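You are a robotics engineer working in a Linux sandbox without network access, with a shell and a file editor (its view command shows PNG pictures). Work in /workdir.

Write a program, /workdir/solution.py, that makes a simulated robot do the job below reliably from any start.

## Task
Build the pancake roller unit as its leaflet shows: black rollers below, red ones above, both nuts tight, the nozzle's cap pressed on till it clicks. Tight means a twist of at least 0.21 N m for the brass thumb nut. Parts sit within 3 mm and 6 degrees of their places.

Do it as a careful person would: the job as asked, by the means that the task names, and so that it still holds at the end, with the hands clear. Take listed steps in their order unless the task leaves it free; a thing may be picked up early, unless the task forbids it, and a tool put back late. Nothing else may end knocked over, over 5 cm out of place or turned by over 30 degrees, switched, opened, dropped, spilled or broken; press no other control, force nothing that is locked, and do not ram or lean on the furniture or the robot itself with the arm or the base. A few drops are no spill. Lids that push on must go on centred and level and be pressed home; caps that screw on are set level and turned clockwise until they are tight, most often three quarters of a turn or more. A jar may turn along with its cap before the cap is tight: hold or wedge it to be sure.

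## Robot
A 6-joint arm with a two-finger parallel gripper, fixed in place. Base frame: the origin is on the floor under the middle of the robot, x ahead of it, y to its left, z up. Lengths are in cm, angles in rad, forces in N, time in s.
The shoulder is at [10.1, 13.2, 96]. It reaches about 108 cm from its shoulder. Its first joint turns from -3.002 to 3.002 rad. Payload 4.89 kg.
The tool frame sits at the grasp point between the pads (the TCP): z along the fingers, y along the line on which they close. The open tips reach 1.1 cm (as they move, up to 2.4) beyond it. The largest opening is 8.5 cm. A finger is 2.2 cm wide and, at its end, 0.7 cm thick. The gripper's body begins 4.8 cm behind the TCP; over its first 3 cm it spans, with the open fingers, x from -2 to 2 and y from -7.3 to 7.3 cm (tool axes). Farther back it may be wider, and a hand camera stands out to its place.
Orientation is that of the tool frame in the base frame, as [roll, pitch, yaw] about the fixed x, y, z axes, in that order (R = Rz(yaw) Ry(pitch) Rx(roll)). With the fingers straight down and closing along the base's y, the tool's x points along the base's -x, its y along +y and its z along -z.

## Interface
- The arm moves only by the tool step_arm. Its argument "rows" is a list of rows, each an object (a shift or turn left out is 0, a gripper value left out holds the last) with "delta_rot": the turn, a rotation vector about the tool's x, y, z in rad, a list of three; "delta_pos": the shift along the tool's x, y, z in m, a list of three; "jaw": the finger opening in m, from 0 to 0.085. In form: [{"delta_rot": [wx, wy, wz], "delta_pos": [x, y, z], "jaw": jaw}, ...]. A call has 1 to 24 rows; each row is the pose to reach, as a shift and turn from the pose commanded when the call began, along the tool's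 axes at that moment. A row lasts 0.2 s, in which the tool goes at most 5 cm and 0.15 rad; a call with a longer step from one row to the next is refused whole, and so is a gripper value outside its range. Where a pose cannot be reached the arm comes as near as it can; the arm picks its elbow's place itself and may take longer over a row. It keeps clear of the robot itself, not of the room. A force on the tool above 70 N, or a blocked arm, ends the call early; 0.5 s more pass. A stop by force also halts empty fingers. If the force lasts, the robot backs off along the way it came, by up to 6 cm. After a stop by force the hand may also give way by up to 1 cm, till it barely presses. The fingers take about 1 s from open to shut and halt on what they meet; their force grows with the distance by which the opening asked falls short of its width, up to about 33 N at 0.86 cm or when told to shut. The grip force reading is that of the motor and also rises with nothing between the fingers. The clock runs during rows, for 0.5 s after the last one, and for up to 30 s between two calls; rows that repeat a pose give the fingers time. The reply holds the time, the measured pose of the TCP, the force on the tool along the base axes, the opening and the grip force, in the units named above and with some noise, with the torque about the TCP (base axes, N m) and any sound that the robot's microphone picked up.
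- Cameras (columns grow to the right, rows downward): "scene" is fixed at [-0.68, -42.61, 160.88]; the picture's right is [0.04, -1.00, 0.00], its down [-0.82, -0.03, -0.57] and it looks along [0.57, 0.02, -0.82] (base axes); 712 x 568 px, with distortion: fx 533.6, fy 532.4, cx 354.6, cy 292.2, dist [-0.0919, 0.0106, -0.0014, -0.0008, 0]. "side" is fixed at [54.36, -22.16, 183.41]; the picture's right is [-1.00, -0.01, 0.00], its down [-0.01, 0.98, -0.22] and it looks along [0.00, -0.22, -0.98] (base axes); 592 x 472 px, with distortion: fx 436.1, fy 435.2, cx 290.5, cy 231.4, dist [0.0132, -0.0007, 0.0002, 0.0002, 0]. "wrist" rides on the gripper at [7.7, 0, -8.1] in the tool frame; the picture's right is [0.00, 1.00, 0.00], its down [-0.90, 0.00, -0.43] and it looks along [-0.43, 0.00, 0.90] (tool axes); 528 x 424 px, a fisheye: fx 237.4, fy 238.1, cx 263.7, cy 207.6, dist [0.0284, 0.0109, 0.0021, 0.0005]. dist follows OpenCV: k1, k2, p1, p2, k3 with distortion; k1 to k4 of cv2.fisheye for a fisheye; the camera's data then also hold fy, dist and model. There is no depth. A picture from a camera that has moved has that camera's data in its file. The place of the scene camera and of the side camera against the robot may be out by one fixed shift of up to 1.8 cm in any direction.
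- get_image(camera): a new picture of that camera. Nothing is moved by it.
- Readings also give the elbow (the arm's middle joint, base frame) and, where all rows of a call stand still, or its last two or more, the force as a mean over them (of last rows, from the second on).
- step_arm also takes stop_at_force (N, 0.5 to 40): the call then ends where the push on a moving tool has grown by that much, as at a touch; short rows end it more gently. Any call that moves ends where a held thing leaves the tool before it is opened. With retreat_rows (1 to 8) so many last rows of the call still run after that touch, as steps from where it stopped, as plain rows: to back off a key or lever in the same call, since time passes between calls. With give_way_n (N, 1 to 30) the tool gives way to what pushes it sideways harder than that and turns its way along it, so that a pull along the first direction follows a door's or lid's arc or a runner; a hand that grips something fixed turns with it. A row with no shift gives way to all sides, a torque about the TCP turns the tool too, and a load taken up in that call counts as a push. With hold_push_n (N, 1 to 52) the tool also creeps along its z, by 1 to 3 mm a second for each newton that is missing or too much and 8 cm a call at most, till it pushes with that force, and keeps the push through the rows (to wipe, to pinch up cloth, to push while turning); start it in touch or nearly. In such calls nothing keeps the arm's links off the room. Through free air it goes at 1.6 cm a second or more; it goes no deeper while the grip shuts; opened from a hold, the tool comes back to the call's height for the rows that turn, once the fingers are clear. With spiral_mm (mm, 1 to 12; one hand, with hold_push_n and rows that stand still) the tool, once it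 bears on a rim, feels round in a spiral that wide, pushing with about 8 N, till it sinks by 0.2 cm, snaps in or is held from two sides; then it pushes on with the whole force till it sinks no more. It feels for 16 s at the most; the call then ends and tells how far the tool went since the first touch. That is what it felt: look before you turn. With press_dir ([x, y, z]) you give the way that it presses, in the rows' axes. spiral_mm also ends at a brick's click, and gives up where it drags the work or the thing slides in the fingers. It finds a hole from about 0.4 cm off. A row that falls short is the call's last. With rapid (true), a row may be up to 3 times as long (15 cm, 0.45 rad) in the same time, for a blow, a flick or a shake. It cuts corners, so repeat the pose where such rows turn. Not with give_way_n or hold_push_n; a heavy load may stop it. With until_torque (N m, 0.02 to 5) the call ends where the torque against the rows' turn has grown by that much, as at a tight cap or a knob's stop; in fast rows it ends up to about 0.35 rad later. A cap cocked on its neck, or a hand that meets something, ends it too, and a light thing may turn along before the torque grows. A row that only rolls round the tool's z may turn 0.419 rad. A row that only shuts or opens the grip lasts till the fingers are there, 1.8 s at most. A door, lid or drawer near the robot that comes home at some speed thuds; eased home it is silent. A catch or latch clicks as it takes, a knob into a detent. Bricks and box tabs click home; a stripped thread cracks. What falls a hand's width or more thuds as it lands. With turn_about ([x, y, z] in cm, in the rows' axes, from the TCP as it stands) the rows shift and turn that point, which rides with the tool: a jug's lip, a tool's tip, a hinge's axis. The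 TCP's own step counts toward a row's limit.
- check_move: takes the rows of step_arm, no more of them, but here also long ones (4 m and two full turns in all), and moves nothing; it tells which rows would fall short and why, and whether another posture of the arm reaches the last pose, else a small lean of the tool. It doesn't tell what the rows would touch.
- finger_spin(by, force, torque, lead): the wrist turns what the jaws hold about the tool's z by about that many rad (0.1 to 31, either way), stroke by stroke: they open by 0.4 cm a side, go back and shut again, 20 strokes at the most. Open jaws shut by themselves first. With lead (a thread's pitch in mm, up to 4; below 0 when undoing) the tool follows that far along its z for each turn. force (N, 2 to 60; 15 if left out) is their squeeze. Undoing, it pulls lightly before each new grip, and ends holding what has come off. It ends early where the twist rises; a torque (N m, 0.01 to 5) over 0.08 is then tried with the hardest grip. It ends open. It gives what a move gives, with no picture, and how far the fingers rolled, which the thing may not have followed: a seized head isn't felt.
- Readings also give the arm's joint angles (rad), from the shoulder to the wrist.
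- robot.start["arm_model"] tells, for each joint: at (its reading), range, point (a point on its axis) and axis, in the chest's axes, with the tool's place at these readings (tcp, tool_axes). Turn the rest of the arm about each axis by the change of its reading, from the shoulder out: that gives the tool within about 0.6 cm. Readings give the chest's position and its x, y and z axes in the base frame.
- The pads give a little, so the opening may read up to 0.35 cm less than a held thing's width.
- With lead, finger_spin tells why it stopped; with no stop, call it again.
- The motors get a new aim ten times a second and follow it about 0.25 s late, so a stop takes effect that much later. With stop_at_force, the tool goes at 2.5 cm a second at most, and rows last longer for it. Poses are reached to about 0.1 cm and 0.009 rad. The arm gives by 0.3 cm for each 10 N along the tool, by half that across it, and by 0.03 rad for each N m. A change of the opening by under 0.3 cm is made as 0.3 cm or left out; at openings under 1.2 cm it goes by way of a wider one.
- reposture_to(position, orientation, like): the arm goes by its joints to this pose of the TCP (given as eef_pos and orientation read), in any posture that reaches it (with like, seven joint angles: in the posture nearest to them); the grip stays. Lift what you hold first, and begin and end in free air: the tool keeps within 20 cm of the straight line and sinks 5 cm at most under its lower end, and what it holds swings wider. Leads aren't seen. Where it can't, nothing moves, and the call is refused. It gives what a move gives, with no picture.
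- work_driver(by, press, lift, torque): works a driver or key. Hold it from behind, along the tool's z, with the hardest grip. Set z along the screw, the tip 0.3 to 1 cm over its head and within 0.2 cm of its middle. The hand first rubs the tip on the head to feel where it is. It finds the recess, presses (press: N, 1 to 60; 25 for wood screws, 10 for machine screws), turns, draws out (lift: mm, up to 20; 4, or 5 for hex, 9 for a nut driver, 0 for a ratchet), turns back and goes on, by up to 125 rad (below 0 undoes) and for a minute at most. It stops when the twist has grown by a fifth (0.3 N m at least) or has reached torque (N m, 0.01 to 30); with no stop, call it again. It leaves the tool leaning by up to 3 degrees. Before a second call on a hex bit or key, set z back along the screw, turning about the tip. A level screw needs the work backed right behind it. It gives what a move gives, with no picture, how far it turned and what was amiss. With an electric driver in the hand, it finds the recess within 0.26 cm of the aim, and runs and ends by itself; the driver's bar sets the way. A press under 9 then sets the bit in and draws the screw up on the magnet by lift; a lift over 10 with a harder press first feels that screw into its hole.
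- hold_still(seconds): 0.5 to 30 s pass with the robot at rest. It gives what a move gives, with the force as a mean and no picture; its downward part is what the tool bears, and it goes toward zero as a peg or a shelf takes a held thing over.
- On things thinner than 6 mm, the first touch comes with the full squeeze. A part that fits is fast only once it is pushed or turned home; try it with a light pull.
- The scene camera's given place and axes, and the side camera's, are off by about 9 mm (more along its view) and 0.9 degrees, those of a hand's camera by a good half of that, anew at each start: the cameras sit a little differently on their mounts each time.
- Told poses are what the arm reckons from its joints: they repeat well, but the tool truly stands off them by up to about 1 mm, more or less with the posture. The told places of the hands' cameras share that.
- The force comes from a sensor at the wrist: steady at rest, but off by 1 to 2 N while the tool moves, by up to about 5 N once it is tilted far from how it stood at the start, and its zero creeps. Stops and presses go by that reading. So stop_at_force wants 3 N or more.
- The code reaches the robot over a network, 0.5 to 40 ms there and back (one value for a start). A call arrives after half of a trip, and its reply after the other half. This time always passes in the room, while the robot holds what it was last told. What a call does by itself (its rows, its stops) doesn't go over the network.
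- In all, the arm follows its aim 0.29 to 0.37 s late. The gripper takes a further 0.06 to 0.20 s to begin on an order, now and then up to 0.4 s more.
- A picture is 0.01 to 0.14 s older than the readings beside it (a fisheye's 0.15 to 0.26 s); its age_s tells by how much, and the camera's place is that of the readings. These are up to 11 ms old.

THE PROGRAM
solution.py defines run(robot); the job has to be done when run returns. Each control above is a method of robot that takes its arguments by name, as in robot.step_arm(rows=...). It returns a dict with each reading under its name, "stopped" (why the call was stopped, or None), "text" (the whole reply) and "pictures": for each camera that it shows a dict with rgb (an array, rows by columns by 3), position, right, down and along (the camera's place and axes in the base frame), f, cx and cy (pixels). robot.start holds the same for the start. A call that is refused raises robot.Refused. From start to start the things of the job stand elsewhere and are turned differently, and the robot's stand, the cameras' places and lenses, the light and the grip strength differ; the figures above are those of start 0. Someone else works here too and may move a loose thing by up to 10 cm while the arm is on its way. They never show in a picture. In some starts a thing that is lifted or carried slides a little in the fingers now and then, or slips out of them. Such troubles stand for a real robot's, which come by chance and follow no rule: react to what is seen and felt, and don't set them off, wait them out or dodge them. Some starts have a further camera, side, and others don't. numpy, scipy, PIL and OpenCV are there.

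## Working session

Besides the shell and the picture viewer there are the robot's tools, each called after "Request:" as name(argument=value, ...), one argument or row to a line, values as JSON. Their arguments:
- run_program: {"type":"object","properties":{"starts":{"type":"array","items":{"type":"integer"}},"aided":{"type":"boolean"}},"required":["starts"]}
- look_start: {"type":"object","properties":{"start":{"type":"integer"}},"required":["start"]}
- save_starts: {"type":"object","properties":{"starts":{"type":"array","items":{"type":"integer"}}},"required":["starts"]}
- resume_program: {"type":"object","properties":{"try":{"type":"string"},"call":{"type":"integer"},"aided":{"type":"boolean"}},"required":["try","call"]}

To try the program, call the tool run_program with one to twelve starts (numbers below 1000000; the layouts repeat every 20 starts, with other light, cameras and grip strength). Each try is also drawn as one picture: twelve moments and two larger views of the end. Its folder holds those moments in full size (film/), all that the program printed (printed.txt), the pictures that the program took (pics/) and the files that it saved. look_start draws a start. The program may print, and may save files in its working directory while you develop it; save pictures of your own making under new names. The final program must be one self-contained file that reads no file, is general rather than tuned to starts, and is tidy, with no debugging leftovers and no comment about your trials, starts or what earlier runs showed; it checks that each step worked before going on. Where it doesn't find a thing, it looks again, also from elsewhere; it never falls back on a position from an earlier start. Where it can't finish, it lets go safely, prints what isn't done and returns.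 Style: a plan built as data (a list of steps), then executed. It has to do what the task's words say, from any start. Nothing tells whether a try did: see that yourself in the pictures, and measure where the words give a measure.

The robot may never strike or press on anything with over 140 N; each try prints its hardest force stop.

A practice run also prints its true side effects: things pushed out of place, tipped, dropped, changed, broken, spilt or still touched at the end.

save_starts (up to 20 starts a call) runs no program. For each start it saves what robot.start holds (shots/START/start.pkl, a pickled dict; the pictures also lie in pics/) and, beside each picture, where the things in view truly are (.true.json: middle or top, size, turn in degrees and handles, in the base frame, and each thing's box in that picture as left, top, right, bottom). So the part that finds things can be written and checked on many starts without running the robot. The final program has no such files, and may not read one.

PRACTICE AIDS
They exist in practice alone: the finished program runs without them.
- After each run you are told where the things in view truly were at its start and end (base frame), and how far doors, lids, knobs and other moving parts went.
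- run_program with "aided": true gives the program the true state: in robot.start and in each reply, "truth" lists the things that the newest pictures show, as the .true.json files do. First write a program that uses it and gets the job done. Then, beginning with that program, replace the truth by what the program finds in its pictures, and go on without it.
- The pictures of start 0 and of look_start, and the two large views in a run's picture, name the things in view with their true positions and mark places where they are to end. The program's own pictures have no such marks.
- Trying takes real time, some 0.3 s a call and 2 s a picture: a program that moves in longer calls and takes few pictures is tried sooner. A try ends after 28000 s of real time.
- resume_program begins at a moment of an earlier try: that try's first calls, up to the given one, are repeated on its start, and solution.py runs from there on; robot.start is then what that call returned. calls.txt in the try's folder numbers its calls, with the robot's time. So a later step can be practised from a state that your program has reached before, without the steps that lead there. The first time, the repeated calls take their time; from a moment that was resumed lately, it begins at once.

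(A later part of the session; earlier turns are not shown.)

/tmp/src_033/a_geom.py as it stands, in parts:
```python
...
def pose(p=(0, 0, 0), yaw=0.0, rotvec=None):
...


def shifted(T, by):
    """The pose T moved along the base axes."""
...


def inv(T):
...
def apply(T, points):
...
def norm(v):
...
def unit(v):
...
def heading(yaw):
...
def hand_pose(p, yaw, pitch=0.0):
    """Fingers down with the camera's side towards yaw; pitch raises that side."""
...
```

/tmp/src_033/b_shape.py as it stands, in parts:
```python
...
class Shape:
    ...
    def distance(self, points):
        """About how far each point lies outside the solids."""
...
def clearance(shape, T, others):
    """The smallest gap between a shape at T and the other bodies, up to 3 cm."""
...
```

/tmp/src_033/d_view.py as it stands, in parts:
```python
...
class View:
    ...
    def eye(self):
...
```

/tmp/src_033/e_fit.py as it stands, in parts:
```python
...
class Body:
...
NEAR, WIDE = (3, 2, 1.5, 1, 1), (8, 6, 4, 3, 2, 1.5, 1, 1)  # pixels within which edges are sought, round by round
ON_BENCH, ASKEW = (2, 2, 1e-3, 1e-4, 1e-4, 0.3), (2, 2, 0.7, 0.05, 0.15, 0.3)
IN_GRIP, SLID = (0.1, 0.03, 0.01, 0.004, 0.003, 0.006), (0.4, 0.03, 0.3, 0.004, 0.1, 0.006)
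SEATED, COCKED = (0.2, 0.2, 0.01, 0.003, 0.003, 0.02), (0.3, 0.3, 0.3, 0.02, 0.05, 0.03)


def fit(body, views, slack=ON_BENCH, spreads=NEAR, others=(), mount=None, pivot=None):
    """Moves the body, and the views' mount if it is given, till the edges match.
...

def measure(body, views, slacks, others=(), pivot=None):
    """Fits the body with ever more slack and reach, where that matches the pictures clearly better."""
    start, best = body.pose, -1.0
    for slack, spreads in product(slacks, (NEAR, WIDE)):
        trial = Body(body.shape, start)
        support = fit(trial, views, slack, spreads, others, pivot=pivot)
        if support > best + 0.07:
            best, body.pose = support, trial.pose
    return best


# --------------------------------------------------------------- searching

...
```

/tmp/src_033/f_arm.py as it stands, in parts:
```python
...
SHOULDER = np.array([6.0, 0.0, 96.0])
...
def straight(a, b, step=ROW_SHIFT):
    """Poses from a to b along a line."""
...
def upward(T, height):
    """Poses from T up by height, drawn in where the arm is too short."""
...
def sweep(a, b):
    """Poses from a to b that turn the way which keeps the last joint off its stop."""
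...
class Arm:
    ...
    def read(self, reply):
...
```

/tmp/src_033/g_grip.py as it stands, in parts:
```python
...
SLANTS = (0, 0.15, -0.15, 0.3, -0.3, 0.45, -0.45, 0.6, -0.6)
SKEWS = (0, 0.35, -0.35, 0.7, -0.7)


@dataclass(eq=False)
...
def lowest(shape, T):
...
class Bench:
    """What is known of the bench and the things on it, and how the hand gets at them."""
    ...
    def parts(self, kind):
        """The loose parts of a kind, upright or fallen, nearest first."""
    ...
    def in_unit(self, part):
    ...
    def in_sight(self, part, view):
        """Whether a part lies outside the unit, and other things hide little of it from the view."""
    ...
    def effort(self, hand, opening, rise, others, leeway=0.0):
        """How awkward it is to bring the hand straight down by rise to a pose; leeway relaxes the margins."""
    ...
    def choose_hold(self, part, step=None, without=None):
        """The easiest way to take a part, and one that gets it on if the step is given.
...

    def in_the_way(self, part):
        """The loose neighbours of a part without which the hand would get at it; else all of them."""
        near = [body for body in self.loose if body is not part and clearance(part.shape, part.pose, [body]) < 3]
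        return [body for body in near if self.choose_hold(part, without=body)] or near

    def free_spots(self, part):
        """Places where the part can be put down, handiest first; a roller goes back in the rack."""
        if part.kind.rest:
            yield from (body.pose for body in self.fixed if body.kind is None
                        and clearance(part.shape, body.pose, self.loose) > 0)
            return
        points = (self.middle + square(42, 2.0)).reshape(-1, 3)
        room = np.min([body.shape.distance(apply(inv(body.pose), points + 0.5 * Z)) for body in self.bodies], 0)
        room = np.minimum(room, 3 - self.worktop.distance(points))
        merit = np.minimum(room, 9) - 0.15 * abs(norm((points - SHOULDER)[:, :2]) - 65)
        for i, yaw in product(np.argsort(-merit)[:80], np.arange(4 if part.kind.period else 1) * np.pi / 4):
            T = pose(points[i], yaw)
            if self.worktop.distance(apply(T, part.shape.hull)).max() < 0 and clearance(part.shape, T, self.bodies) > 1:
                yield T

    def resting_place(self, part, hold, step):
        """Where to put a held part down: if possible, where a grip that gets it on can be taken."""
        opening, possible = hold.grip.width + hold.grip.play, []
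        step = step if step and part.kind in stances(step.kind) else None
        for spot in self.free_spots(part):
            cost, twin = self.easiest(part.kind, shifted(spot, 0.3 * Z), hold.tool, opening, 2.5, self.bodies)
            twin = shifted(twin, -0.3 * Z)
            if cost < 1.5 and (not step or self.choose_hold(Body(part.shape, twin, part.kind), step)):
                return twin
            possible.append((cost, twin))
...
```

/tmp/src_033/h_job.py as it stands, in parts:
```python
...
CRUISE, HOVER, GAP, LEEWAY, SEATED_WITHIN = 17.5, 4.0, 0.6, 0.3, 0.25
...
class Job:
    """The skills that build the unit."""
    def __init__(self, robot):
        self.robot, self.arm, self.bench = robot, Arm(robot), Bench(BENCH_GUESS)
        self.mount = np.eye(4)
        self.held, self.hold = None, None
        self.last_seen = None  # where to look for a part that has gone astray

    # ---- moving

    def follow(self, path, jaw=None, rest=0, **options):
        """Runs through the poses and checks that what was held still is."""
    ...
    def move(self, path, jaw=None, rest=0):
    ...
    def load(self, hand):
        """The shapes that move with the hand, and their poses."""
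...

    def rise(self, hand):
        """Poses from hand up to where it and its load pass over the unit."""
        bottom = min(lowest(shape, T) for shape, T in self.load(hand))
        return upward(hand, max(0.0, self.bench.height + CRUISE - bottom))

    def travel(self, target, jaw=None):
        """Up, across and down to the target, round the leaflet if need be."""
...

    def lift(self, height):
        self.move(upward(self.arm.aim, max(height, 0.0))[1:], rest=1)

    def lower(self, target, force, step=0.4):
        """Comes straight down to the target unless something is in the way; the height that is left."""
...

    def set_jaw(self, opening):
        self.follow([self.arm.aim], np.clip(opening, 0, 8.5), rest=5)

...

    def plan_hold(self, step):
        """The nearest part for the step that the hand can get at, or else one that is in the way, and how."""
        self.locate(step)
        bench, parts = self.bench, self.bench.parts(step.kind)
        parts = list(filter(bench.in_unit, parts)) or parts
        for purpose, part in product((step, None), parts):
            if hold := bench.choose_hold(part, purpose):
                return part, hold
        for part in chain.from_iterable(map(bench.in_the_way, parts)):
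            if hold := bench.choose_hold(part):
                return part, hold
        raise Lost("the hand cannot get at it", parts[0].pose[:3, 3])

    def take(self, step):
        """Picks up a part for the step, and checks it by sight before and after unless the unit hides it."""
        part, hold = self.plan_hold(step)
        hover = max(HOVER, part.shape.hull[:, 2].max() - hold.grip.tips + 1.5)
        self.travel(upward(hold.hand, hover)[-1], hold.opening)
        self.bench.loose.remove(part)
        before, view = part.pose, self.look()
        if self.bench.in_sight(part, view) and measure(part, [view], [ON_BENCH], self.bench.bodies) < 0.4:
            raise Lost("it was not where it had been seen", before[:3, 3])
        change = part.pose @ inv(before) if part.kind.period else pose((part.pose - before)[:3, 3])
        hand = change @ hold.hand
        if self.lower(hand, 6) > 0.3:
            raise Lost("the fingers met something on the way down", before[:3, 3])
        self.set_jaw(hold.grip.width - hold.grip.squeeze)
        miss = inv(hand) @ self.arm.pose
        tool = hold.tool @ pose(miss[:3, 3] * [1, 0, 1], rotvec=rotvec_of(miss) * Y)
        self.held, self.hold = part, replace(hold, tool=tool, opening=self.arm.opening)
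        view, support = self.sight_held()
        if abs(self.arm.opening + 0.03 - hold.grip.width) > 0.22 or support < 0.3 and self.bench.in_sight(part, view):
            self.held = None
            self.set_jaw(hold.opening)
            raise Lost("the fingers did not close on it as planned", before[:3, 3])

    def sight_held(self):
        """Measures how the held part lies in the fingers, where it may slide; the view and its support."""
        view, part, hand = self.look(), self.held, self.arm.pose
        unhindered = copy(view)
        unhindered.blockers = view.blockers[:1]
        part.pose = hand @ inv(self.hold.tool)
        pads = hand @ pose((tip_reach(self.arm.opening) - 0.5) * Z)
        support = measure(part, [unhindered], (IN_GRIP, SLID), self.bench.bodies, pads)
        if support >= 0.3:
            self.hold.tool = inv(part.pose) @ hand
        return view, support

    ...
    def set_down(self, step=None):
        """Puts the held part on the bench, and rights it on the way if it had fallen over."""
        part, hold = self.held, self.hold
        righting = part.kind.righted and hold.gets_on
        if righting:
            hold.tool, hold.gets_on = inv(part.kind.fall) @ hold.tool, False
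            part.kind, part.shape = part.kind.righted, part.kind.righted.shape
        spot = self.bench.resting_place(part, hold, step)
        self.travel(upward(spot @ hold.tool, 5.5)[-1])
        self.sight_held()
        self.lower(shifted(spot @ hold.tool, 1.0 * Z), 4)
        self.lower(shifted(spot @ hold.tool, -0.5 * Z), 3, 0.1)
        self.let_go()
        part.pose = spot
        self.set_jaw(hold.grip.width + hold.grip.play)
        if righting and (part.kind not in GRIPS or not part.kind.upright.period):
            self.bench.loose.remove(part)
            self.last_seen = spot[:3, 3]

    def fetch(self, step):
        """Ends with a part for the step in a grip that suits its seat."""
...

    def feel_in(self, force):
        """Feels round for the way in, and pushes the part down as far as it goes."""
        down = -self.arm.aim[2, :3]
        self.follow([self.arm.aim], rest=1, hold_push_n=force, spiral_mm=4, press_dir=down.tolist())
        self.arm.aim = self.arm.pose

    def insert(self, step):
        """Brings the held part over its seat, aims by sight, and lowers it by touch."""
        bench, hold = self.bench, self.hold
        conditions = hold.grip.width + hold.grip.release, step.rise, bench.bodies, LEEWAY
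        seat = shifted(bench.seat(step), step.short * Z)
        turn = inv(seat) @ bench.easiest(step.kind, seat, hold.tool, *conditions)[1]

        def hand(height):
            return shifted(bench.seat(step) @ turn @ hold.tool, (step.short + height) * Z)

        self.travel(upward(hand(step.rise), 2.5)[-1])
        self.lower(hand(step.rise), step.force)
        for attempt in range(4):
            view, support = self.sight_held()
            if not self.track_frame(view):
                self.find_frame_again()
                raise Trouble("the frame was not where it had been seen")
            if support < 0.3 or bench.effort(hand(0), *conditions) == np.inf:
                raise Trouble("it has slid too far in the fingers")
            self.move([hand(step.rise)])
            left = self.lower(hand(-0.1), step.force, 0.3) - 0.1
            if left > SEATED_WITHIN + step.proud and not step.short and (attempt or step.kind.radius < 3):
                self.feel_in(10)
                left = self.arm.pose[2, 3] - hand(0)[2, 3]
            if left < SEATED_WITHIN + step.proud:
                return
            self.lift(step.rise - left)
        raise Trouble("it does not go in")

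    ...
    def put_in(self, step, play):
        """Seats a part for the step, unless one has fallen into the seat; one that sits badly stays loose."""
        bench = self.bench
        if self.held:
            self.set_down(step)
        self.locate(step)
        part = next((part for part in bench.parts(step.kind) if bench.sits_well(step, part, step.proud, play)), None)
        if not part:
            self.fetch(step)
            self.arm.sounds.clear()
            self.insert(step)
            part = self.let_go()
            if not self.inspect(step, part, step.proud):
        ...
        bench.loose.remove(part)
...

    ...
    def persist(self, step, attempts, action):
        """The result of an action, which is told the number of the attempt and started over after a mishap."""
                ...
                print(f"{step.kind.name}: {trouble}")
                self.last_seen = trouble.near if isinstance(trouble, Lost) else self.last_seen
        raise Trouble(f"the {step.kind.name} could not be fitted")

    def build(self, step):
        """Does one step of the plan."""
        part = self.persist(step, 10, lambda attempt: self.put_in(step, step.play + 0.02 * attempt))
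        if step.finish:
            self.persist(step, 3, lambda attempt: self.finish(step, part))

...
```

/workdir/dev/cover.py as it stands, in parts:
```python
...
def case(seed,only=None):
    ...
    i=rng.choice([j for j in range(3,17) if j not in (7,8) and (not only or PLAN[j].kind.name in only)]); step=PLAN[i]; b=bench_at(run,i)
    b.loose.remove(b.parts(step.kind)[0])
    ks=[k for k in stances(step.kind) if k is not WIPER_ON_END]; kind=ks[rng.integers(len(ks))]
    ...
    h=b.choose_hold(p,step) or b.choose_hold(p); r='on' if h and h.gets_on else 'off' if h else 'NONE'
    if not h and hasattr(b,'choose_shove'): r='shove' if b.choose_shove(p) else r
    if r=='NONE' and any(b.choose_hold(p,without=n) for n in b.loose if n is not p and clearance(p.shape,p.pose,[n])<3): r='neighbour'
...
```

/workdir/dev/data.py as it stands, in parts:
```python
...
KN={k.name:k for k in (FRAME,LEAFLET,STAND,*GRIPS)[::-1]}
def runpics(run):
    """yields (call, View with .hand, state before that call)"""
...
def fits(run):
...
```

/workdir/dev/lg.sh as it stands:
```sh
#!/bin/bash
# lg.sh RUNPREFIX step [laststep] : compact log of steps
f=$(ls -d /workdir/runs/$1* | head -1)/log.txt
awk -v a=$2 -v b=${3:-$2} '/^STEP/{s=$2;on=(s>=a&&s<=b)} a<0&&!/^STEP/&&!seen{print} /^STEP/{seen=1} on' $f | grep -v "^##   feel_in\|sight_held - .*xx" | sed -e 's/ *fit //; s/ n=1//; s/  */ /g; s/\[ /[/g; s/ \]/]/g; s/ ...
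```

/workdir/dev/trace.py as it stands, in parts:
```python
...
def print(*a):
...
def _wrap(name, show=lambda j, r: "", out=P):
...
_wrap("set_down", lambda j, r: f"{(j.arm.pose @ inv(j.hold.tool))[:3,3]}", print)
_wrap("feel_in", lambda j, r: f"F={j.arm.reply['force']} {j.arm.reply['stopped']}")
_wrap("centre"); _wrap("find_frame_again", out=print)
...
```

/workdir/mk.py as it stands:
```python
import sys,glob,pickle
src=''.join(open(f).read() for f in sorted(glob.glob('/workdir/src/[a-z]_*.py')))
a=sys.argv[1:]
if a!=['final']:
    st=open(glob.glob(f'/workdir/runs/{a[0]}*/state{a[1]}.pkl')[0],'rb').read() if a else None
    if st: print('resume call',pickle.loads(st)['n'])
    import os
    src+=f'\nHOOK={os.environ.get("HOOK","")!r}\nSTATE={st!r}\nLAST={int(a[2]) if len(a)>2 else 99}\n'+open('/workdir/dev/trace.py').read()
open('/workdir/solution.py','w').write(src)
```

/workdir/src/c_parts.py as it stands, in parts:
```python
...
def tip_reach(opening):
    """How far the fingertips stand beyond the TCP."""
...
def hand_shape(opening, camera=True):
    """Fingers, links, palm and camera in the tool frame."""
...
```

```bash
cd /workdir; python3 - <<'EOF'
p='src/g_grip.py'; s=open(p).read()
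old=s[s.index("    def in_the_way(self, part):"):s.index("    def free_spots(self, part):")]
new='''    def in_the_way(self, part):
        """The loose neighbours of a part without which the hand would get at it."""
        return [body for body in self.loose if body is not part and clearance(part.shape, part.pose, [body]) < 3
                and self.choose_hold(part, without=body)]

    def choose_drag(self, part):
        """The pose in which the shut fingertips press on a part, and the shift that draws it into the open."""
        others, hull = self.others(part), apply(part.pose, part.shape.hull)

        def openness(shift):
            gaps = [clearance(part.shape, shifted(part.pose, t * shift), others) for t in (0.1, 0.3, 0.6, 1)]
            return sum(gaps) + 9 * min(gaps) - 0.3 * self.worktop.distance(hull + shift).max()

        shifts = sorted((DRAG * heading(yaw) for yaw in np.arange(16) * np.pi / 8), key=openness)
        top = hull[hull[:, 2] > hull[:, 2].max() - 0.1]
        middle = np.r_[hull[:, :2].mean(0), top[0, 2]]
        for shift in shifts[:-4:-1]:
            points = middle, middle + 0.12 * shift, max(top, key=lambda point: point @ shift), top[0], top[-1]
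            for point, pitch in product(points, SLANTS):
                hands = [hand_pose(point + abs(np.sin(pitch)) * Z, yaw, pitch) @ pose(-tip_reach(0) * Z)
                         for yaw in np.arange(24) * np.pi / 12]
                cost, hand = min(((sum(self.effort(T, 0, 2.5, others) for T in (shifted(hand, -0.4 * Z),
                                                                                shifted(hand, shift))), hand)
                                  for hand in hands), key=lambda option: option[0])
                if cost < np.inf:
                    return hand, shift
        return None

'''
s=s.replace(old,new)
s=s.replace("SKEWS = (0, 0.35, -0.35, 0.7, -0.7)\n","SKEWS = (0, 0.35, -0.35, 0.7, -0.7)\nDRAG = 5.0\n")
open(p,'w').write(s)
EOF
cd dev; sed -i "s/choose_shove/choose_drag/g; s/    b.loose.remove(b.parts(step.kind)\[0\])/    b.loose=[x for x in b.loose if x not in b.parts(step.kind)[:1]]/" cover.py
export OMP_NUM_THREADS=1; (timeout 570 python3 cover.py 0 150 > /tmp/c0.txt 2>&1 &); timeout 570 python3 cover.py 150 150 > /tmp/c1.txt 2>&1; cat /tmp/c0.txt /tmp/c1.txt | grep -c .; for w in " on \[" " off " shove NONE neighbour; do cat /tmp/c0.txt /tmp/c1.txt | grep -c "$w"; done; cat /tmp/c0.txt /tmp/c1.txt | grep "NONE\|Error\|shove" | head -50
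```

```text
225
144
41
38
2
0
0 start58 12 bridge on its edge shove [-8.4 10.2] 113 dist 55 2s
1 start69 11 keeper bar on its edge shove [12.8  3.8] 172 dist 77 2s
3 start57 4 spacer shove [-12.3   6.2] 172 dist 80 5s
9 start68 15 nozzle leaning shove [-13.5  -6.2] -115 dist 82 2s
13 start58 15 nozzle leaning shove [14.1  3.6] -143 dist 77 2s
14 start63 14 thumb nut leaning shove [-6.3  9.9] -59 dist 71 2s
15 start59 13 thumb nut leaning shove [ 11.1 -10.5] -73 dist 93 29s
20 start58 6 spacer shove [ 3.3 -8.4] 2 dist 67 6s
37 start63 13 thumb nut leaning shove [-12.9   5.1] -121 dist 63 2s
39 start74 11 keeper bar shove [-2.8  9.2] 3 dist 81 46s
42 start61 14 thumb nut leaning shove [-13.3  -1.8] 124 dist 64 2s
50 start56 14 thumb nut leaning shove [ -7.1 -10.2] -175 dist 61 2s
55 start74 14 thumb nut leaning shove [5.4 9.5] 48 dist 82 2s
61 start68 9 wiper on its side shove [ -3.9 -10.3] 169 dist 88 15s
65 start63 3 spacer on its edge shove [12.  -6.9] 80 dist 87 6s
74 start63 15 nozzle on its side shove [ 0.6 10.7] -113 dist 78 8s
77 start61 14 thumb nut leaning shove [13.1 -2.9] -110 dist 61 2s
79 start62 16 cap upside down shove [-12.2   7.6] 171 dist 85 12s
82 start55 16 cap on its side shove [ 5.4 -9. ] 46 dist 81 6s
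83 start55 6 spacer on its edge shove [-2.7 -9.8] 75 dist 81 9s
99 start74 11 keeper bar on its edge shove [ -1.6 -12.5] -69 dist 60 2s
116 start64 5 spacer on its edge shove [2.9 9.3] -26 dist 83 7s
123 start60 13 thumb nut leaning shove [-9.7  9.7] 49 dist 85 2s
127 start70 3 spacer on its edge shove [-12.5  -6.7] 109 dist 95 10s
139 start68 10 keeper bar on its edge shove [12.7  7.9] 177 dist 79 2s
143 start59 9 wiper on its side shove [-13.2   4.1] 97 dist 77 4s
151 start55 10 keeper bar on its edge shove [-10.6  11.2] 155 dist 61 12s
160 start61 11 keeper bar shove [-0.1 -8.9] 3 dist 54 52s
170 start56 14 thumb nut leaning shove [ 5.3 -9.2] -149 dist 56 3s
173 start57 3 spacer on its face shove [-13.   -5.7] -141 dist 69 8s
175 start55 11 keeper bar shove [21.3  6.4] -179 dist 69 36s
180 start64 11 keeper bar on its edge shove [3.6 8.7] 93 dist 82 13s
196 start65 15 nozzle on its side shove [-13.5   7.1] 11 dist 85 2s
204 start55 11 keeper bar on its edge shove [11.8  3.8] -178 dist 69 3s
206 start70 15 nozzle leaning NONE [-12.3   1.7] 108 dist 95 52s
216 start74 16 cap NONE [-1.5  9.3] 179 dist 81 165s
217 start55 15 nozzle leaning shove [ -1.9 -10.2] -2 dist 82 4s
219 start62 13 thumb nut leaning shove [  8.3 -10.6] 47 dist 63 2s
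220 start56 15 nozzle on its side shove [  6.2 -11.3] 81 dist 54 7s
223 start66 15 nozzle on its side shove [-13.5   0. ] 141 dist 78 5s
```

```bash
cd /workdir; sh dev/lg.sh 033_start83 12 | grep "plan_hold\|##\|open=" | head -14;  sh dev/lg.sh 033_start83 9 | sed -n 20,60p
```

```text
 plan_hold t=760 #348 bridge [62.76 -80.88] pitch=-0.45 off=1.0 open=7.7 on=False
 set_jaw t=773 #353 open=2.48 g=0.0
 set_jaw t=775 #355 open=7.72 g=0.0
## bridge: the fingers did not close on it as planned
 plan_hold t=788 #364 bridge [62.61 -81.02] pitch=-0.45 off=1.0 open=5.8 on=False
 set_jaw t=803 #368 open=3.56 g=24.1
 set_jaw t=806 #370 open=5.8 g=0.0
## bridge: the fingers did not close on it as planned
 plan_hold t=819 #379 bridge [62.68 -80.91] pitch=-0.60 off=1.3 open=4.8 on=True
 set_jaw t=833 #383 open=3.4 g=21.5
 set_jaw t=851 #391 open=4.2 g=0.1
 lower t=457 #207 left=0.52 F=[4.3, -5.6, 0.8] stop=True
 set_jaw t=459 #208 open=3.48 g=0.1
 set_jaw t=461 #209 open=4.08 g=0.2
## set_down t=461 #209 [68.6 -18.07 74.07]
 plan_hold t=461 #209 wiper on its end [68.69 -18.06] pitch=-0.47 off=-1.1 open=2.6 on=True
take wiper on its end #213 sup=0.90 d=[-0.01 -0.04 0] r=[0 0 0.1]
 lower t=477 #215 left=-0.03 F=[2.0, -0.5, -1.1] 
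 set_jaw t=479 #216 open=1.2 g=24.4
held wiper on its end #217 sup=0.72 d=[-0.01 0.01 0] r=[0 0 0]
held wiper #220 sup=0.50 d=[0 0.01 0] r=[0 0 -0.1]
 lower t=494 #221 left=0.00 F=[-0.6, -4.5, 0.1] 
 lower t=497 #222 left=0.58 F=[-0.3, -4.4, 1.9] stop=True
 set_jaw t=499 #223 open=2.0 g=0.1
 set_jaw t=501 #224 open=2.6 g=0.1
## set_down t=501 #224 [68.6 -18.02 74.12]
 plan_hold t=501 #224 wiper [68.69 -18.06] pitch=0.00 off=0.0 open=2.6 on=True
take wiper #227 sup=0.48 d=[-0.73 0.08 0] r=[0 0 0.1]
 lower t=514 #229 left=0.04 F=[0.0, 0.2, -0.6] 
 set_jaw t=516 #230 open=1.2 g=23.8
held wiper #231 sup=0.40 d=[0.57 -0.01 0.04] r=[0 -0.8 0]
 lower t=525 #234 left=0.08 F=[0.4, 0.7, -0.5] 
held wiper #235 sup=0.45 d=[0.05 0 0] r=[0 0 -0.1]
frame #235 sup=0.77 d=[-0.01 -0.02 0.01] r=[0 0 0]
 lower t=528 #237 left=0.98 F=[-0.3, 0.7, -1.3] stop=True
held wiper #239 sup=0.47 d=[0.37 -0.02 0.08] r=[0 -2.8 -0.2]
frame #239 sup=0.75 d=[-0.02 -0.01 0] r=[0 0 0]
 lower t=532 #241 left=1.02 F=[-0.3, 0.6, -1.1] stop=True
held wiper #243 sup=0.47 d=[0.41 0 0.15] r=[0 0 -0.1]
frame #243 sup=0.76 d=[-0.02 0 0] r=[0 0 0]
 lower t=535 #245 left=0.88 F=[-0.2, 0.9, -0.3] stop=True
held wiper #247 sup=0.46 d=[-0.02 0.01 0] r=[0 0 0.1]
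frame #247 sup=0.76 d=[0 0.01 0.01] r=[0 0 0]
 lower t=539 #249 left=0.76 F=[-0.2, 1.0, -0.6] stop=True
## wiper: it does not go in
held wiper #252 sup=0.47 d=[0.09 0.01 -0.01] r=[0 0 0.1]
 lower t=552 #253 left=0.04 F=[0.2, 0.6, -0.8] 
 lower t=554 #254 left=0.89 F=[0.3, 0.9, 0.0] stop=True
 set_jaw t=556 #255 open=1.6 g=0.0
 set_jaw t=558 #256 open=2.6 g=0.0
## set_down t=558 #256 [68.64 -18.12 74.47]
 plan_hold t=558 #256 wiper [68.64 -18.04] pitch=0.00 off=0.0 open=2.6 on=True
```

```bash
cd /workdir/dev; python3 sc.py 033_start83 1.2 220 227 231 235 239 305; cp /tmp/a.png /tmp/b.png; RAW=1 python3 sc.py 033_start83 1.2 220 227 231 235 239 305;  sh lg.sh 033_start83 9 | sed -n '60,110p' | grep "wiper"
```

```text
 plan_hold t=558 #256 wiper [68.64 -18.04] pitch=0.00 off=0.0 open=2.6 on=True
take wiper #259 sup=0.97 d=[1.22 0.08 0] r=[0 0 -0.1]
held wiper #263 sup=0.91 d=[0.01 -0.02 0] r=[0 0 -0.1]
## wiper: it slipped out of the fingers
 find wiper [(2, 3.52, [68.0, -24.2, 74.1])]
 plan_hold t=588 #272 wiper on its side [67.98 -24.24] pitch=-0.47 off=-0.9 open=4.1 on=True
take wiper on its side #275 sup=0.73 d=[0.09 0 0] r=[0 0 -0.1]
held wiper on its side #278 sup=0.64 d=[0.01 0 0.01] r=[0 0 0]
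held wiper on its end #283 sup=0.60 d=[-0.01 -0.01 -0.04] r=[0.1 0 0]
 plan_hold t=633 #287 wiper on its end [68.64 -18.04] pitch=-0.47 off=-1.1 open=2.6 on=True
take wiper on its end #291 sup=0.94 d=[-0.16 0.02 0] r=[0 0 0.5]
held wiper on its end #295 sup=0.69 d=[-0.07 0 -0.04] r=[-0.1 0 0]
held wiper #298 sup=0.81 d=[-0.01 0 0.03] r=[0 0 0.1]
 plan_hold t=673 #302 wiper [68.64 -18.04] pitch=0.00 off=0.0 open=2.6 on=True
take wiper #305 sup=0.84 d=[0.01 -0.01 0] r=[0 0 0.2]
held wiper #308 sup=0.89 d=[-0.05 -0.02 0.14] r=[0 1.2 0]
held wiper #312 sup=0.77 d=[0.01 0 -0.27] r=[0 0 0]
inspect wiper #317 sup=0.96 d=[0.01 0 0] r=[0 0 0.2]
inspect wiper #319 sup=0.93 d=[-0.05 0.01 0] r=[0 0 0.1]
```

View /tmp/b.png

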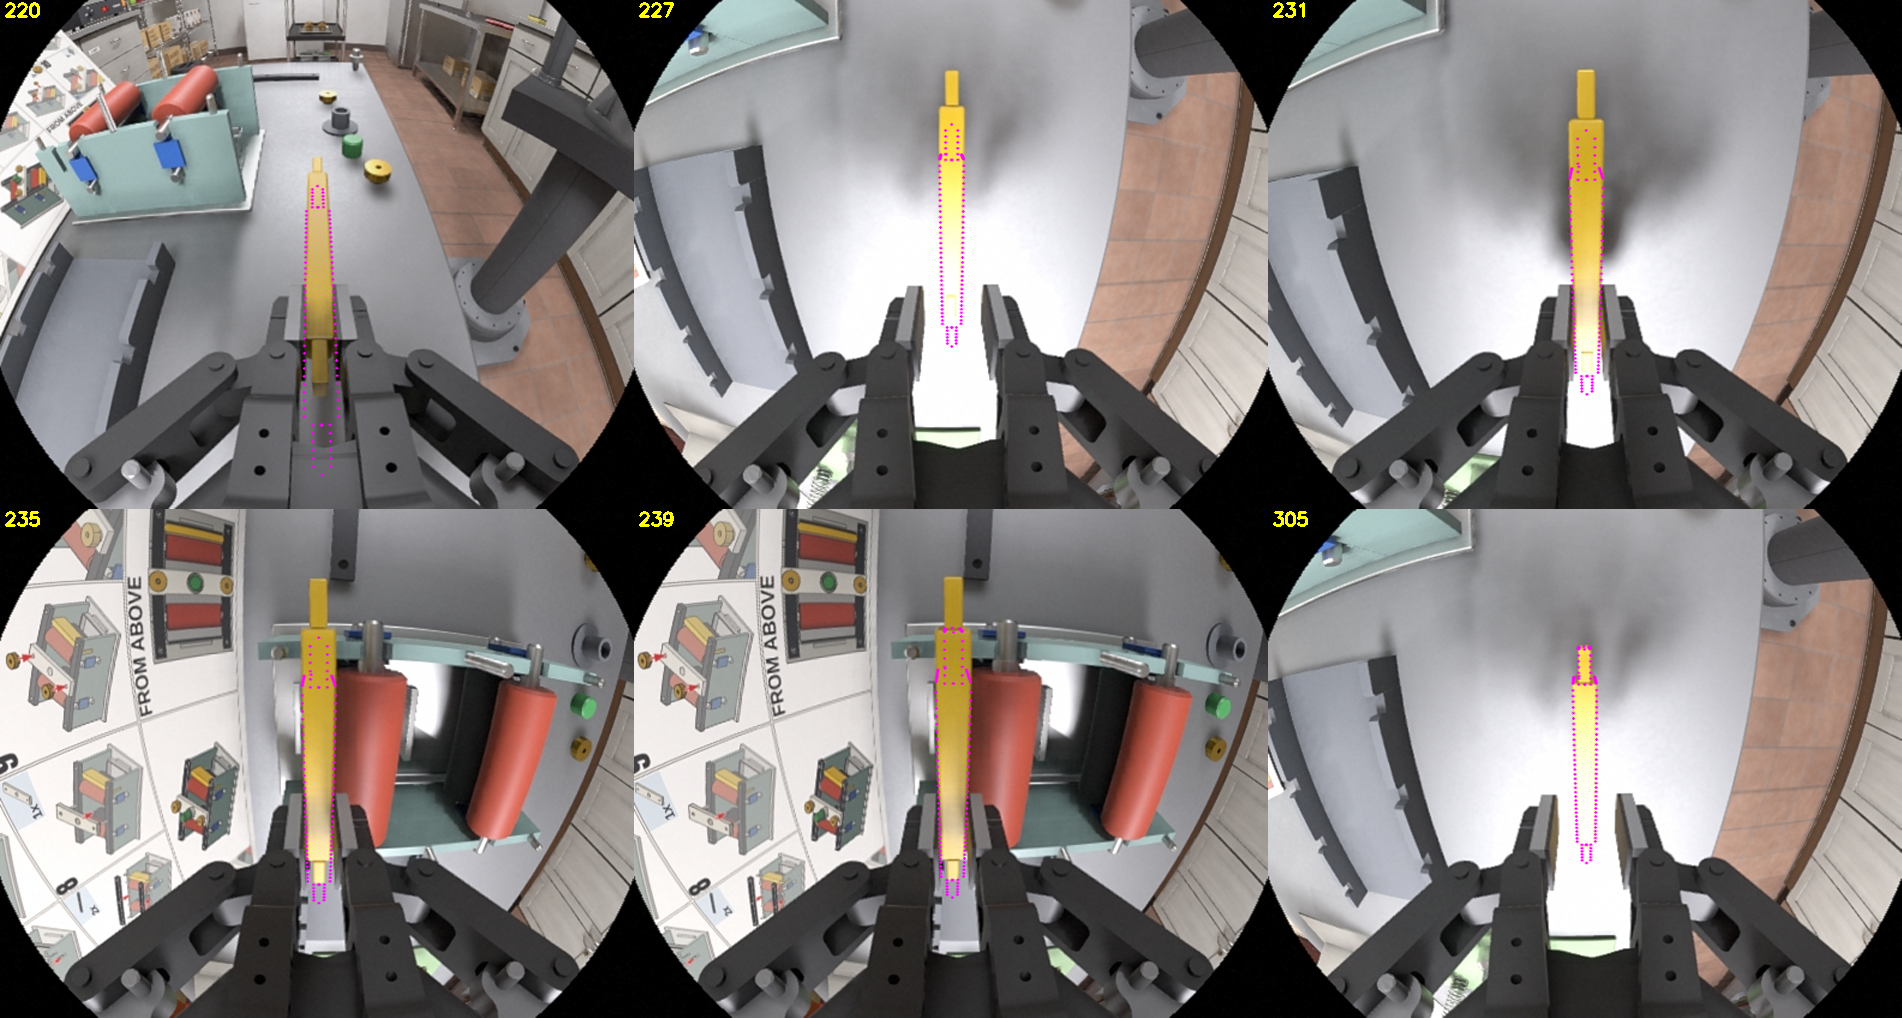

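```bash
cd /workdir; python3 - <<'EOF'
p='src/e_fit.py'; s=open(p).read()
old=s[s.index("def measure("):s.index("# --------------------------------------------------------------- searching")]
new='''def measure(body, views, slacks, others=(), pivot=None, slides=(0,)):
    """Fits the body with ever more slack and reach, where that matches the pictures clearly better.

    A long body that matches poorly is also tried at these slides along its length.
    """
    start, best, size = body.pose, -1.0, np.ptp(body.shape.hull, axis=0)
    for slide, slack, spreads in product(slides, slacks, (NEAR, WIDE)):
        if slide and (best > 0.6 or size.max() < 10):
            break
        trial = Body(body.shape, start @ pose(slide * np.eye(3)[size.argmax()]))
        support = fit(trial, views, slack, spreads, others, pivot=pivot)
        if support > best + (0.12 if slide else 0.07):
            best, body.pose = support, trial.pose
    return best


'''
s=s.replace(old,new)
s=s.replace("SEATED, COCKED = (0.2,","SLIDES = (0, 1, -1, 2, -2, 3, -3, 4, -4)\nSEATED, COCKED = (0.2,")
s=s.replace("SLIDES = (0, 1, -1, 2, -2, 3, -3, 4, -4)\n","")
s=s.replace("(0.3, 0.3, 0.3, 0.02, 0.05, 0.03)\n","(0.3, 0.3, 0.3, 0.02, 0.05, 0.03)\nSLIDES = (0, 1, -1, 2, -2, 3, -3, 4, -4)\n")
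open(p,'w').write(s)

p='src/g_grip.py'; s=open(p).read()
old=s[s.index("    def choose_drag(self, part):"):s.index("    def free_spots(self, part):")]
new='''    def choose_drag(self, part):
        """The pose in which the shut fingertips press on a part, and the shift that draws it into the open."""
        if part.kind.rest or self.in_unit(part):
            return None
        others, hull = self.others(part), apply(part.pose, part.shape.hull)
        top = hull[hull[:, 2] > hull[:, 2].max() - 0.1]
        middle = np.r_[hull[:, :2].mean(0), top[0, 2]]

        def openness(shift):
            gaps = [clearance(part.shape, shifted(part.pose, t * shift), others) for t in (0.1, 0.3, 0.6, 1)]
            return sum(gaps) + 9 * min(gaps) - 0.3 * self.worktop.distance(hull + shift).max()

        for shift in sorted((DRAG * heading(yaw) for yaw in np.arange(16) * np.pi / 8), key=openness)[:-4:-1]:
            rim = top[(top @ shift).argmax()]
            for point, pitch in product((middle, middle + 0.12 * shift, rim, rim + 0.1 * shift), SLANTS):
                hands = [hand_pose(point + abs(np.sin(pitch)) * Z, yaw, pitch) @ pose(-tip_reach(0) * Z)
                         for yaw in np.arange(24) * np.pi / 12]
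                costs = [sum(self.effort(shifted(hand, by), 0, 2.5, others) for by in (-0.4 * Z, shift))
                         for hand in hands]
                if min(costs) < np.inf:
                    return hands[np.argmin(costs)], shift
        return None

'''
s=s.replace(old,new)
s=s.replace('''    def free_spots(self, part):
        """Places where the part can be put down, handiest first; a roller goes back in the rack."""''','''    def free_spots(self, part):
        """Places for the part, those first that are roomy, near, and far from the edge; a roller goes in the rack."""''')
s=s.replace('''        room = np.minimum(room, 3 - self.worktop.distance(points))
        merit = np.minimum(room, 9) - 0.15 * abs(norm((points - SHOULDER)[:, :2]) - 65)
''','''        inside = -self.worktop.distance(points)
        merit = (np.minimum(room, 3 + inside).clip(max=9) + 0.2 * inside.clip(max=15)
                 - 0.15 * abs(norm((points - SHOULDER)[:, :2]) - 65) - 0.1 * norm((points - part.pose[:3, 3])[:, :2]))
''')
open(p,'w').write(s)

p='src/h_job.py'; s=open(p).read()
s=s.replace('''        self.last_seen = None  # where to look for a part that has gone astray
''','''        self.last_seen = None  # where to look for a part that has gone astray
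        self.misses = []  # where the hand has failed to take a part
''')
s=s.replace('''    def rise(self, hand):
        """Poses from hand up to where it and its load pass over the unit."""
        bottom = min(lowest(shape, T) for shape, T in self.load(hand))
        return upward(hand, max(0.0, self.bench.height + CRUISE - bottom))
''','''    def rise(self, hand, height=CRUISE):
        """Poses from hand up to where it and its load are that high over the bench, by default clear of the unit."""
        bottom = min(lowest(shape, T) for shape, T in self.load(hand))
        return upward(hand, max(0.0, self.bench.height + height - bottom))
''')
s=s.replace('''    def lift(self, height):
''','''    def is_clear(self, hand):
        bench = self.bench
        gaps = [min(clearance(shape, T, bench.bodies), lowest(shape, T) - bench.height) for shape, T in self.load(hand)]
        return min(gaps) > 2 and bench.effort(hand, self.arm.opening, 0, bench.bodies) < np.inf

    def carry_low(self, target):
        """Takes the held part to the target as low as the way is free, where a slip does least harm."""
        for height in (5, 9):
            up, down = self.rise(self.arm.aim, height), self.rise(target, height)
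            across = sweep(up[-1], down[-1])
            if all(map(self.is_clear, across)):
                return self.move(up[1:] + across + down[::-1], rest=1)
        return self.travel(target)

    def lift(self, height):
''')
s=s.replace("        self.travel(upward(spot @ hold.tool, 5.5)[-1])\n","        self.carry_low(upward(spot @ hold.tool, 5.5)[-1])\n")
s=s.replace('''    def plan_hold(self, step):
''','''    def work_free(self, step):
        """Draws a part that the hand has twice failed to take into the open, with the shut fingertips."""
        for part in self.bench.parts(step.kind):
            stuck = sum(norm(place - part.pose[:3, 3]) < 1 for place in self.misses) >= 2
            if stuck and (drag := self.bench.choose_drag(part)):
                hand, shift = drag
                self.misses, self.last_seen = [], part.pose[:3, 3] + shift
                self.travel(upward(hand, HOVER)[-1], 0)
                self.lower(shifted(hand, -0.8 * Z), 3, 0.15)
                self.press(straight(self.arm.aim, shifted(self.arm.aim, shift), 0.3), 5)
                return

    def plan_hold(self, step):
''')
s=s.replace('''        if self.bench.in_sight(part, view) and measure(part, [view], [ON_BENCH], self.bench.bodies) < 0.4:
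''','''        if bench.in_sight(part, view) and measure(part, [view], [ON_BENCH], bench.bodies, slides=SLIDES) < 0.4:
''')
s=s.replace('''        part, hold = self.plan_hold(step)
        hover =''','''        bench, (part, hold) = self.bench, self.plan_hold(step)
        hover =''')
s=s.replace('''        self.bench.loose.remove(part)
        before, view''','''        bench.loose.remove(part)
        before, view''')
s=s.replace("or support < 0.3 and self.bench.in_sight(part, view):","or support < 0.3 and bench.in_sight(part, view):")
s=s.replace("(IN_GRIP, SLID), self.bench.bodies, pads)","(IN_GRIP, SLID), self.bench.bodies, pads, SLIDES)")
s=s.replace('''    def feel_in(self, force):
        """Feels round for the way in, and pushes the part down as far as it goes."""
        down = -self.arm.aim[2, :3]
        self.follow([self.arm.aim], rest=1, hold_push_n=force, spiral_mm=4, press_dir=down.tolist())
        self.arm.aim = self.arm.pose

''','')
s=s.replace('''    def set_jaw(self, opening):
''','''    def press(self, path, force, **options):
        """Runs through the poses while pressing down with the force."""
        self.follow(path, rest=1, hold_push_n=force, press_dir=(-self.arm.aim[2, :3]).tolist(), **options)
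        self.arm.aim = self.arm.pose

    def set_jaw(self, opening):
''')
s=s.replace("self.feel_in(10)","self.press([self.arm.aim], 10, spiral_mm=4)")
s=s.replace('''        if not part:
            self.fetch(step)
''','''        if not part:
            self.work_free(step)
            self.fetch(step)
''')
s=s.replace('''                self.last_seen = trouble.near if isinstance(trouble, Lost) else self.last_seen
''','''                if isinstance(trouble, Lost):
                    self.last_seen = trouble.near
                    self.misses.append(trouble.near)
''')
s=s.replace('''        part = self.persist(step, 10, lambda attempt: self.put_in(step, step.play + 0.02 * attempt))
''','''        self.misses = []
        part = self.persist(step, 14, lambda attempt: self.put_in(step, step.play + 0.015 * attempt))
''')
open(p,'w').write(s)

p='dev/trace.py'; s=open(p).read()
s=s.replace('''_wrap("feel_in", lambda j, r: f"F={j.arm.reply['force']} {j.arm.reply['stopped']}")''','''_wrap("press", lambda j, r: f"F={j.arm.reply['force']} {j.arm.reply['stopped']} {j.arm.pose[:3,3]}")
_clow = Job.carry_low
def _cl(self, target):
    tr, hi = Job.travel, []
    Job.travel = lambda *a, **k: (hi.append(1), tr(*a, **k))[1]
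    try: return _clow(self, target)
    finally: Job.travel = tr; P("  carry", "high" if hi else "low", target[:3, 3])
Job.carry_low = _cl
_cdrag = Bench.choose_drag
def _cd(self, part):
    r = _cdrag(self, part); print(f"drag {part.kind.name}: {r and (r[0][:3,3], r[0][:3,0], r[1])}"); return r
Bench.choose_drag = _cd''')
open(p,'w').write(s)
EOF
cd dev; cat > q.py <<'EOF'
from data import *
def bodies(L): return [Body(KN[e[0]].shape,e[1],KN[e[0]]) for e in L if e[0] in KN]
import sys
for run in sys.argv[1:]:
    P={c:(v,s) for c,v,s in runpics(run)}
    for f in fits(run):
        if f['by'] in('take','sight_held') and f['sup']<=0.6 and f['kind'] in KN and np.ptp(KN[f['kind']].shape.hull,axis=0).max()>10:
            v,s=P[f['call']]; v.blockers=[(hand_shape(round(f['opening'],1),False),f['hand'],.1)]
            k=KN[f['kind']]; O=bodies(s['fixed']+s['built']); out=[]
            for sl in ((0,),SLIDES):
                b=Body(k.shape,f['T0'],k)
                r=measure(b,[v],[ON_BENCH],O,slides=sl) if f['by']=='take' else measure(b,[v],(IN_GRIP,SLID),O,f['hand']@pose((tip_reach(f['opening'])-.5)*Z),sl)
                out+=[round(float(r),2),(inv(f['T0'])@b.pose)[:3,3].round(2).tolist()]
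            print(run,f['call'],f['by'],f['kind'],out if out[0]!=out[2] else f'same {out[0]}')
EOF
python3 q.py 033_start{72,73,74,75,76,77,78,79,80,81,82,83} 032_start{60,61,62,63,64,65,66,67,68,69,70,71} > /tmp/q.txt; grep -c same /tmp/q.txt; grep -v same /tmp/q.txt | head -30;  grep "start83" /tmp/q.txt | head
```

```text
26
033_start76 45 take crumb pan [0.05, [-0.61, -0.1, 0.0], 0.28, [-1.28, -2.66, -0.0]]
033_start78 249 sight_held wiper on its end [0.52, [0.04, -0.0, 0.02], 0.69, [0.86, 0.01, -0.94]]
033_start83 220 sight_held wiper [0.5, [-0.0, 0.01, 0.0], 0.81, [-2.99, 0.02, -0.02]]
033_start83 227 take wiper [0.48, [-0.73, 0.08, 0.0], 0.78, [-3.06, 0.08, 0.0]]
033_start83 231 sight_held wiper [0.4, [0.57, -0.01, 0.04], 0.7, [2.05, -0.01, 0.0]]
033_start83 235 sight_held wiper [0.45, [0.05, 0.0, -0.0], 0.69, [1.5, -0.0, -0.13]]
033_start83 239 sight_held wiper [0.47, [0.37, -0.02, 0.08], 0.66, [1.65, -0.03, 0.07]]
033_start83 243 sight_held wiper [0.47, [0.41, 0.0, 0.15], 0.76, [1.59, -0.01, 0.09]]
033_start83 247 sight_held wiper [0.46, [-0.02, 0.01, 0.0], 0.63, [1.02, 0.02, -0.0]]
033_start83 252 sight_held wiper [0.47, [0.09, 0.01, -0.01], 0.93, [1.4, 0.02, -0.02]]
032_start60 46 take crumb pan [0.01, [-0.04, 0.12, -0.0], 0.13, [0.63, -2.33, 0.0]]
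032_start66 190 sight_held wiper [0.54, [0.02, -0.02, 0.0], 0.67, [0.01, -0.05, 0.4]]
033_start83 69 sight_held black roller same 0.6
033_start83 85 sight_held black roller same 0.57
033_start83 220 sight_held wiper [0.5, [-0.0, 0.01, 0.0], 0.81, [-2.99, 0.02, -0.02]]
033_start83 227 take wiper [0.48, [-0.73, 0.08, 0.0], 0.78, [-3.06, 0.08, 0.0]]
033_start83 231 sight_held wiper [0.4, [0.57, -0.01, 0.04], 0.7, [2.05, -0.01, 0.0]]
033_start83 235 sight_held wiper [0.45, [0.05, 0.0, -0.0], 0.69, [1.5, -0.0, -0.13]]
033_start83 239 sight_held wiper [0.47, [0.37, -0.02, 0.08], 0.66, [1.65, -0.03, 0.07]]
033_start83 243 sight_held wiper [0.47, [0.41, 0.0, 0.15], 0.76, [1.59, -0.01, 0.09]]
033_start83 247 sight_held wiper [0.46, [-0.02, 0.01, 0.0], 0.63, [1.02, 0.02, -0.0]]
033_start83 252 sight_held wiper [0.47, [0.09, 0.01, -0.01], 0.93, [1.4, 0.02, -0.02]]
```

```bash
cd /workdir; sed -i 's/best + (0.12 if slide else 0.07)/best + (0.2 if slide else 0.07)/' src/e_fit.py; HOOK="robot_at(317)" python3 mk.py 033_start72 16
```

```text
resume call 309
```

Request:
resume_program(
  try="033_start72",
  call=316,
)

```text
start 72: the program ran to its end; ended at 2571 s after 608 calls; force stops 0; side effects: none; picture: runs/034_start72/film.png
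truly, at the start (base frame, cm): roller frame middle [68.2, -41.4, 80.6], turned -135.0 degrees; crumb pan middle [75.5, -17.3, 74.9], turned -129.0 degrees; black roller middle [97.2, -21.0, 76.5], turned -128.0 degrees; black roller middle [89.6, -30.8, 76.5], turned -128.0 degrees; red roller middle [85.7, -35.6, 76.5], turned -128.0 degrees; red roller middle [93.4, -25.9, 76.5], turned -128.0 degrees; blue spacer middle [60.3, -22.6, 75.6], turned 82.0 degrees; blue spacer middle [48.9, -55.8, 75.6], turned 148.0 degrees; blue spacer middle [53.7, -53.6, 75.6], turned 37.0 degrees; blue spacer middle [37.8, -53.7, 75.6], turned 59.0 degrees; yellow wiper middle [43.3, -45.3, 75.3], turned -61.0 degrees; keeper bar middle [52.7, -67.2, 74.5], turned -128.0 degrees; keeper bar middle [61.7, -70.6, 74.5], turned -129.0 degrees; white bridge middle [37.3, -63.5, 74.5], turned 57.0 degrees; batter nozzle middle [58.1, -32.9, 76.4], turned 115.0 degrees; brass thumb nut middle [63.4, -57.0, 74.8], turned -111.0 degrees
truly, at the end (base frame, cm): roller frame middle [68.2, -41.4, 80.6], turned -135.0 degrees; crumb pan middle [68.3, -41.4, 75.9], turned -135.0 degrees; black roller middle [64.9, -44.8, 79.0], turned -135.0 degrees; black roller middle [71.7, -38.0, 79.0], turned -135.0 degrees; red roller middle [71.6, -38.0, 83.2], turned -135.0 degrees; red roller middle [64.9, -44.7, 83.2], turned -135.0 degrees; blue spacer middle [67.2, -33.6, 81.1], turned -135.0 degrees; blue spacer middle [60.4, -40.3, 81.1], turned 45.0 degrees; blue spacer middle [69.2, -49.1, 81.1], turned 45.0 degrees; blue spacer middle [76.0, -42.4, 81.1], turned -135.0 degrees; yellow wiper middle [63.0, -46.6, 82.3], turned 45.0 degrees; keeper bar middle [64.0, -37.0, 84.3],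 turned 45.0 degrees; keeper bar middle [72.7, -45.6, 84.3], turned 45.0 degrees; white bridge middle [68.2, -41.4, 85.3], turned 45.0 degrees; batter nozzle middle [68.2, -41.3, 86.0], turned 151.0 degrees; brass thumb nut middle [63.9, -37.0, 86.6], turned 122.0 degrees
Stopped: the cap could not be fitted. Not done: cap
```

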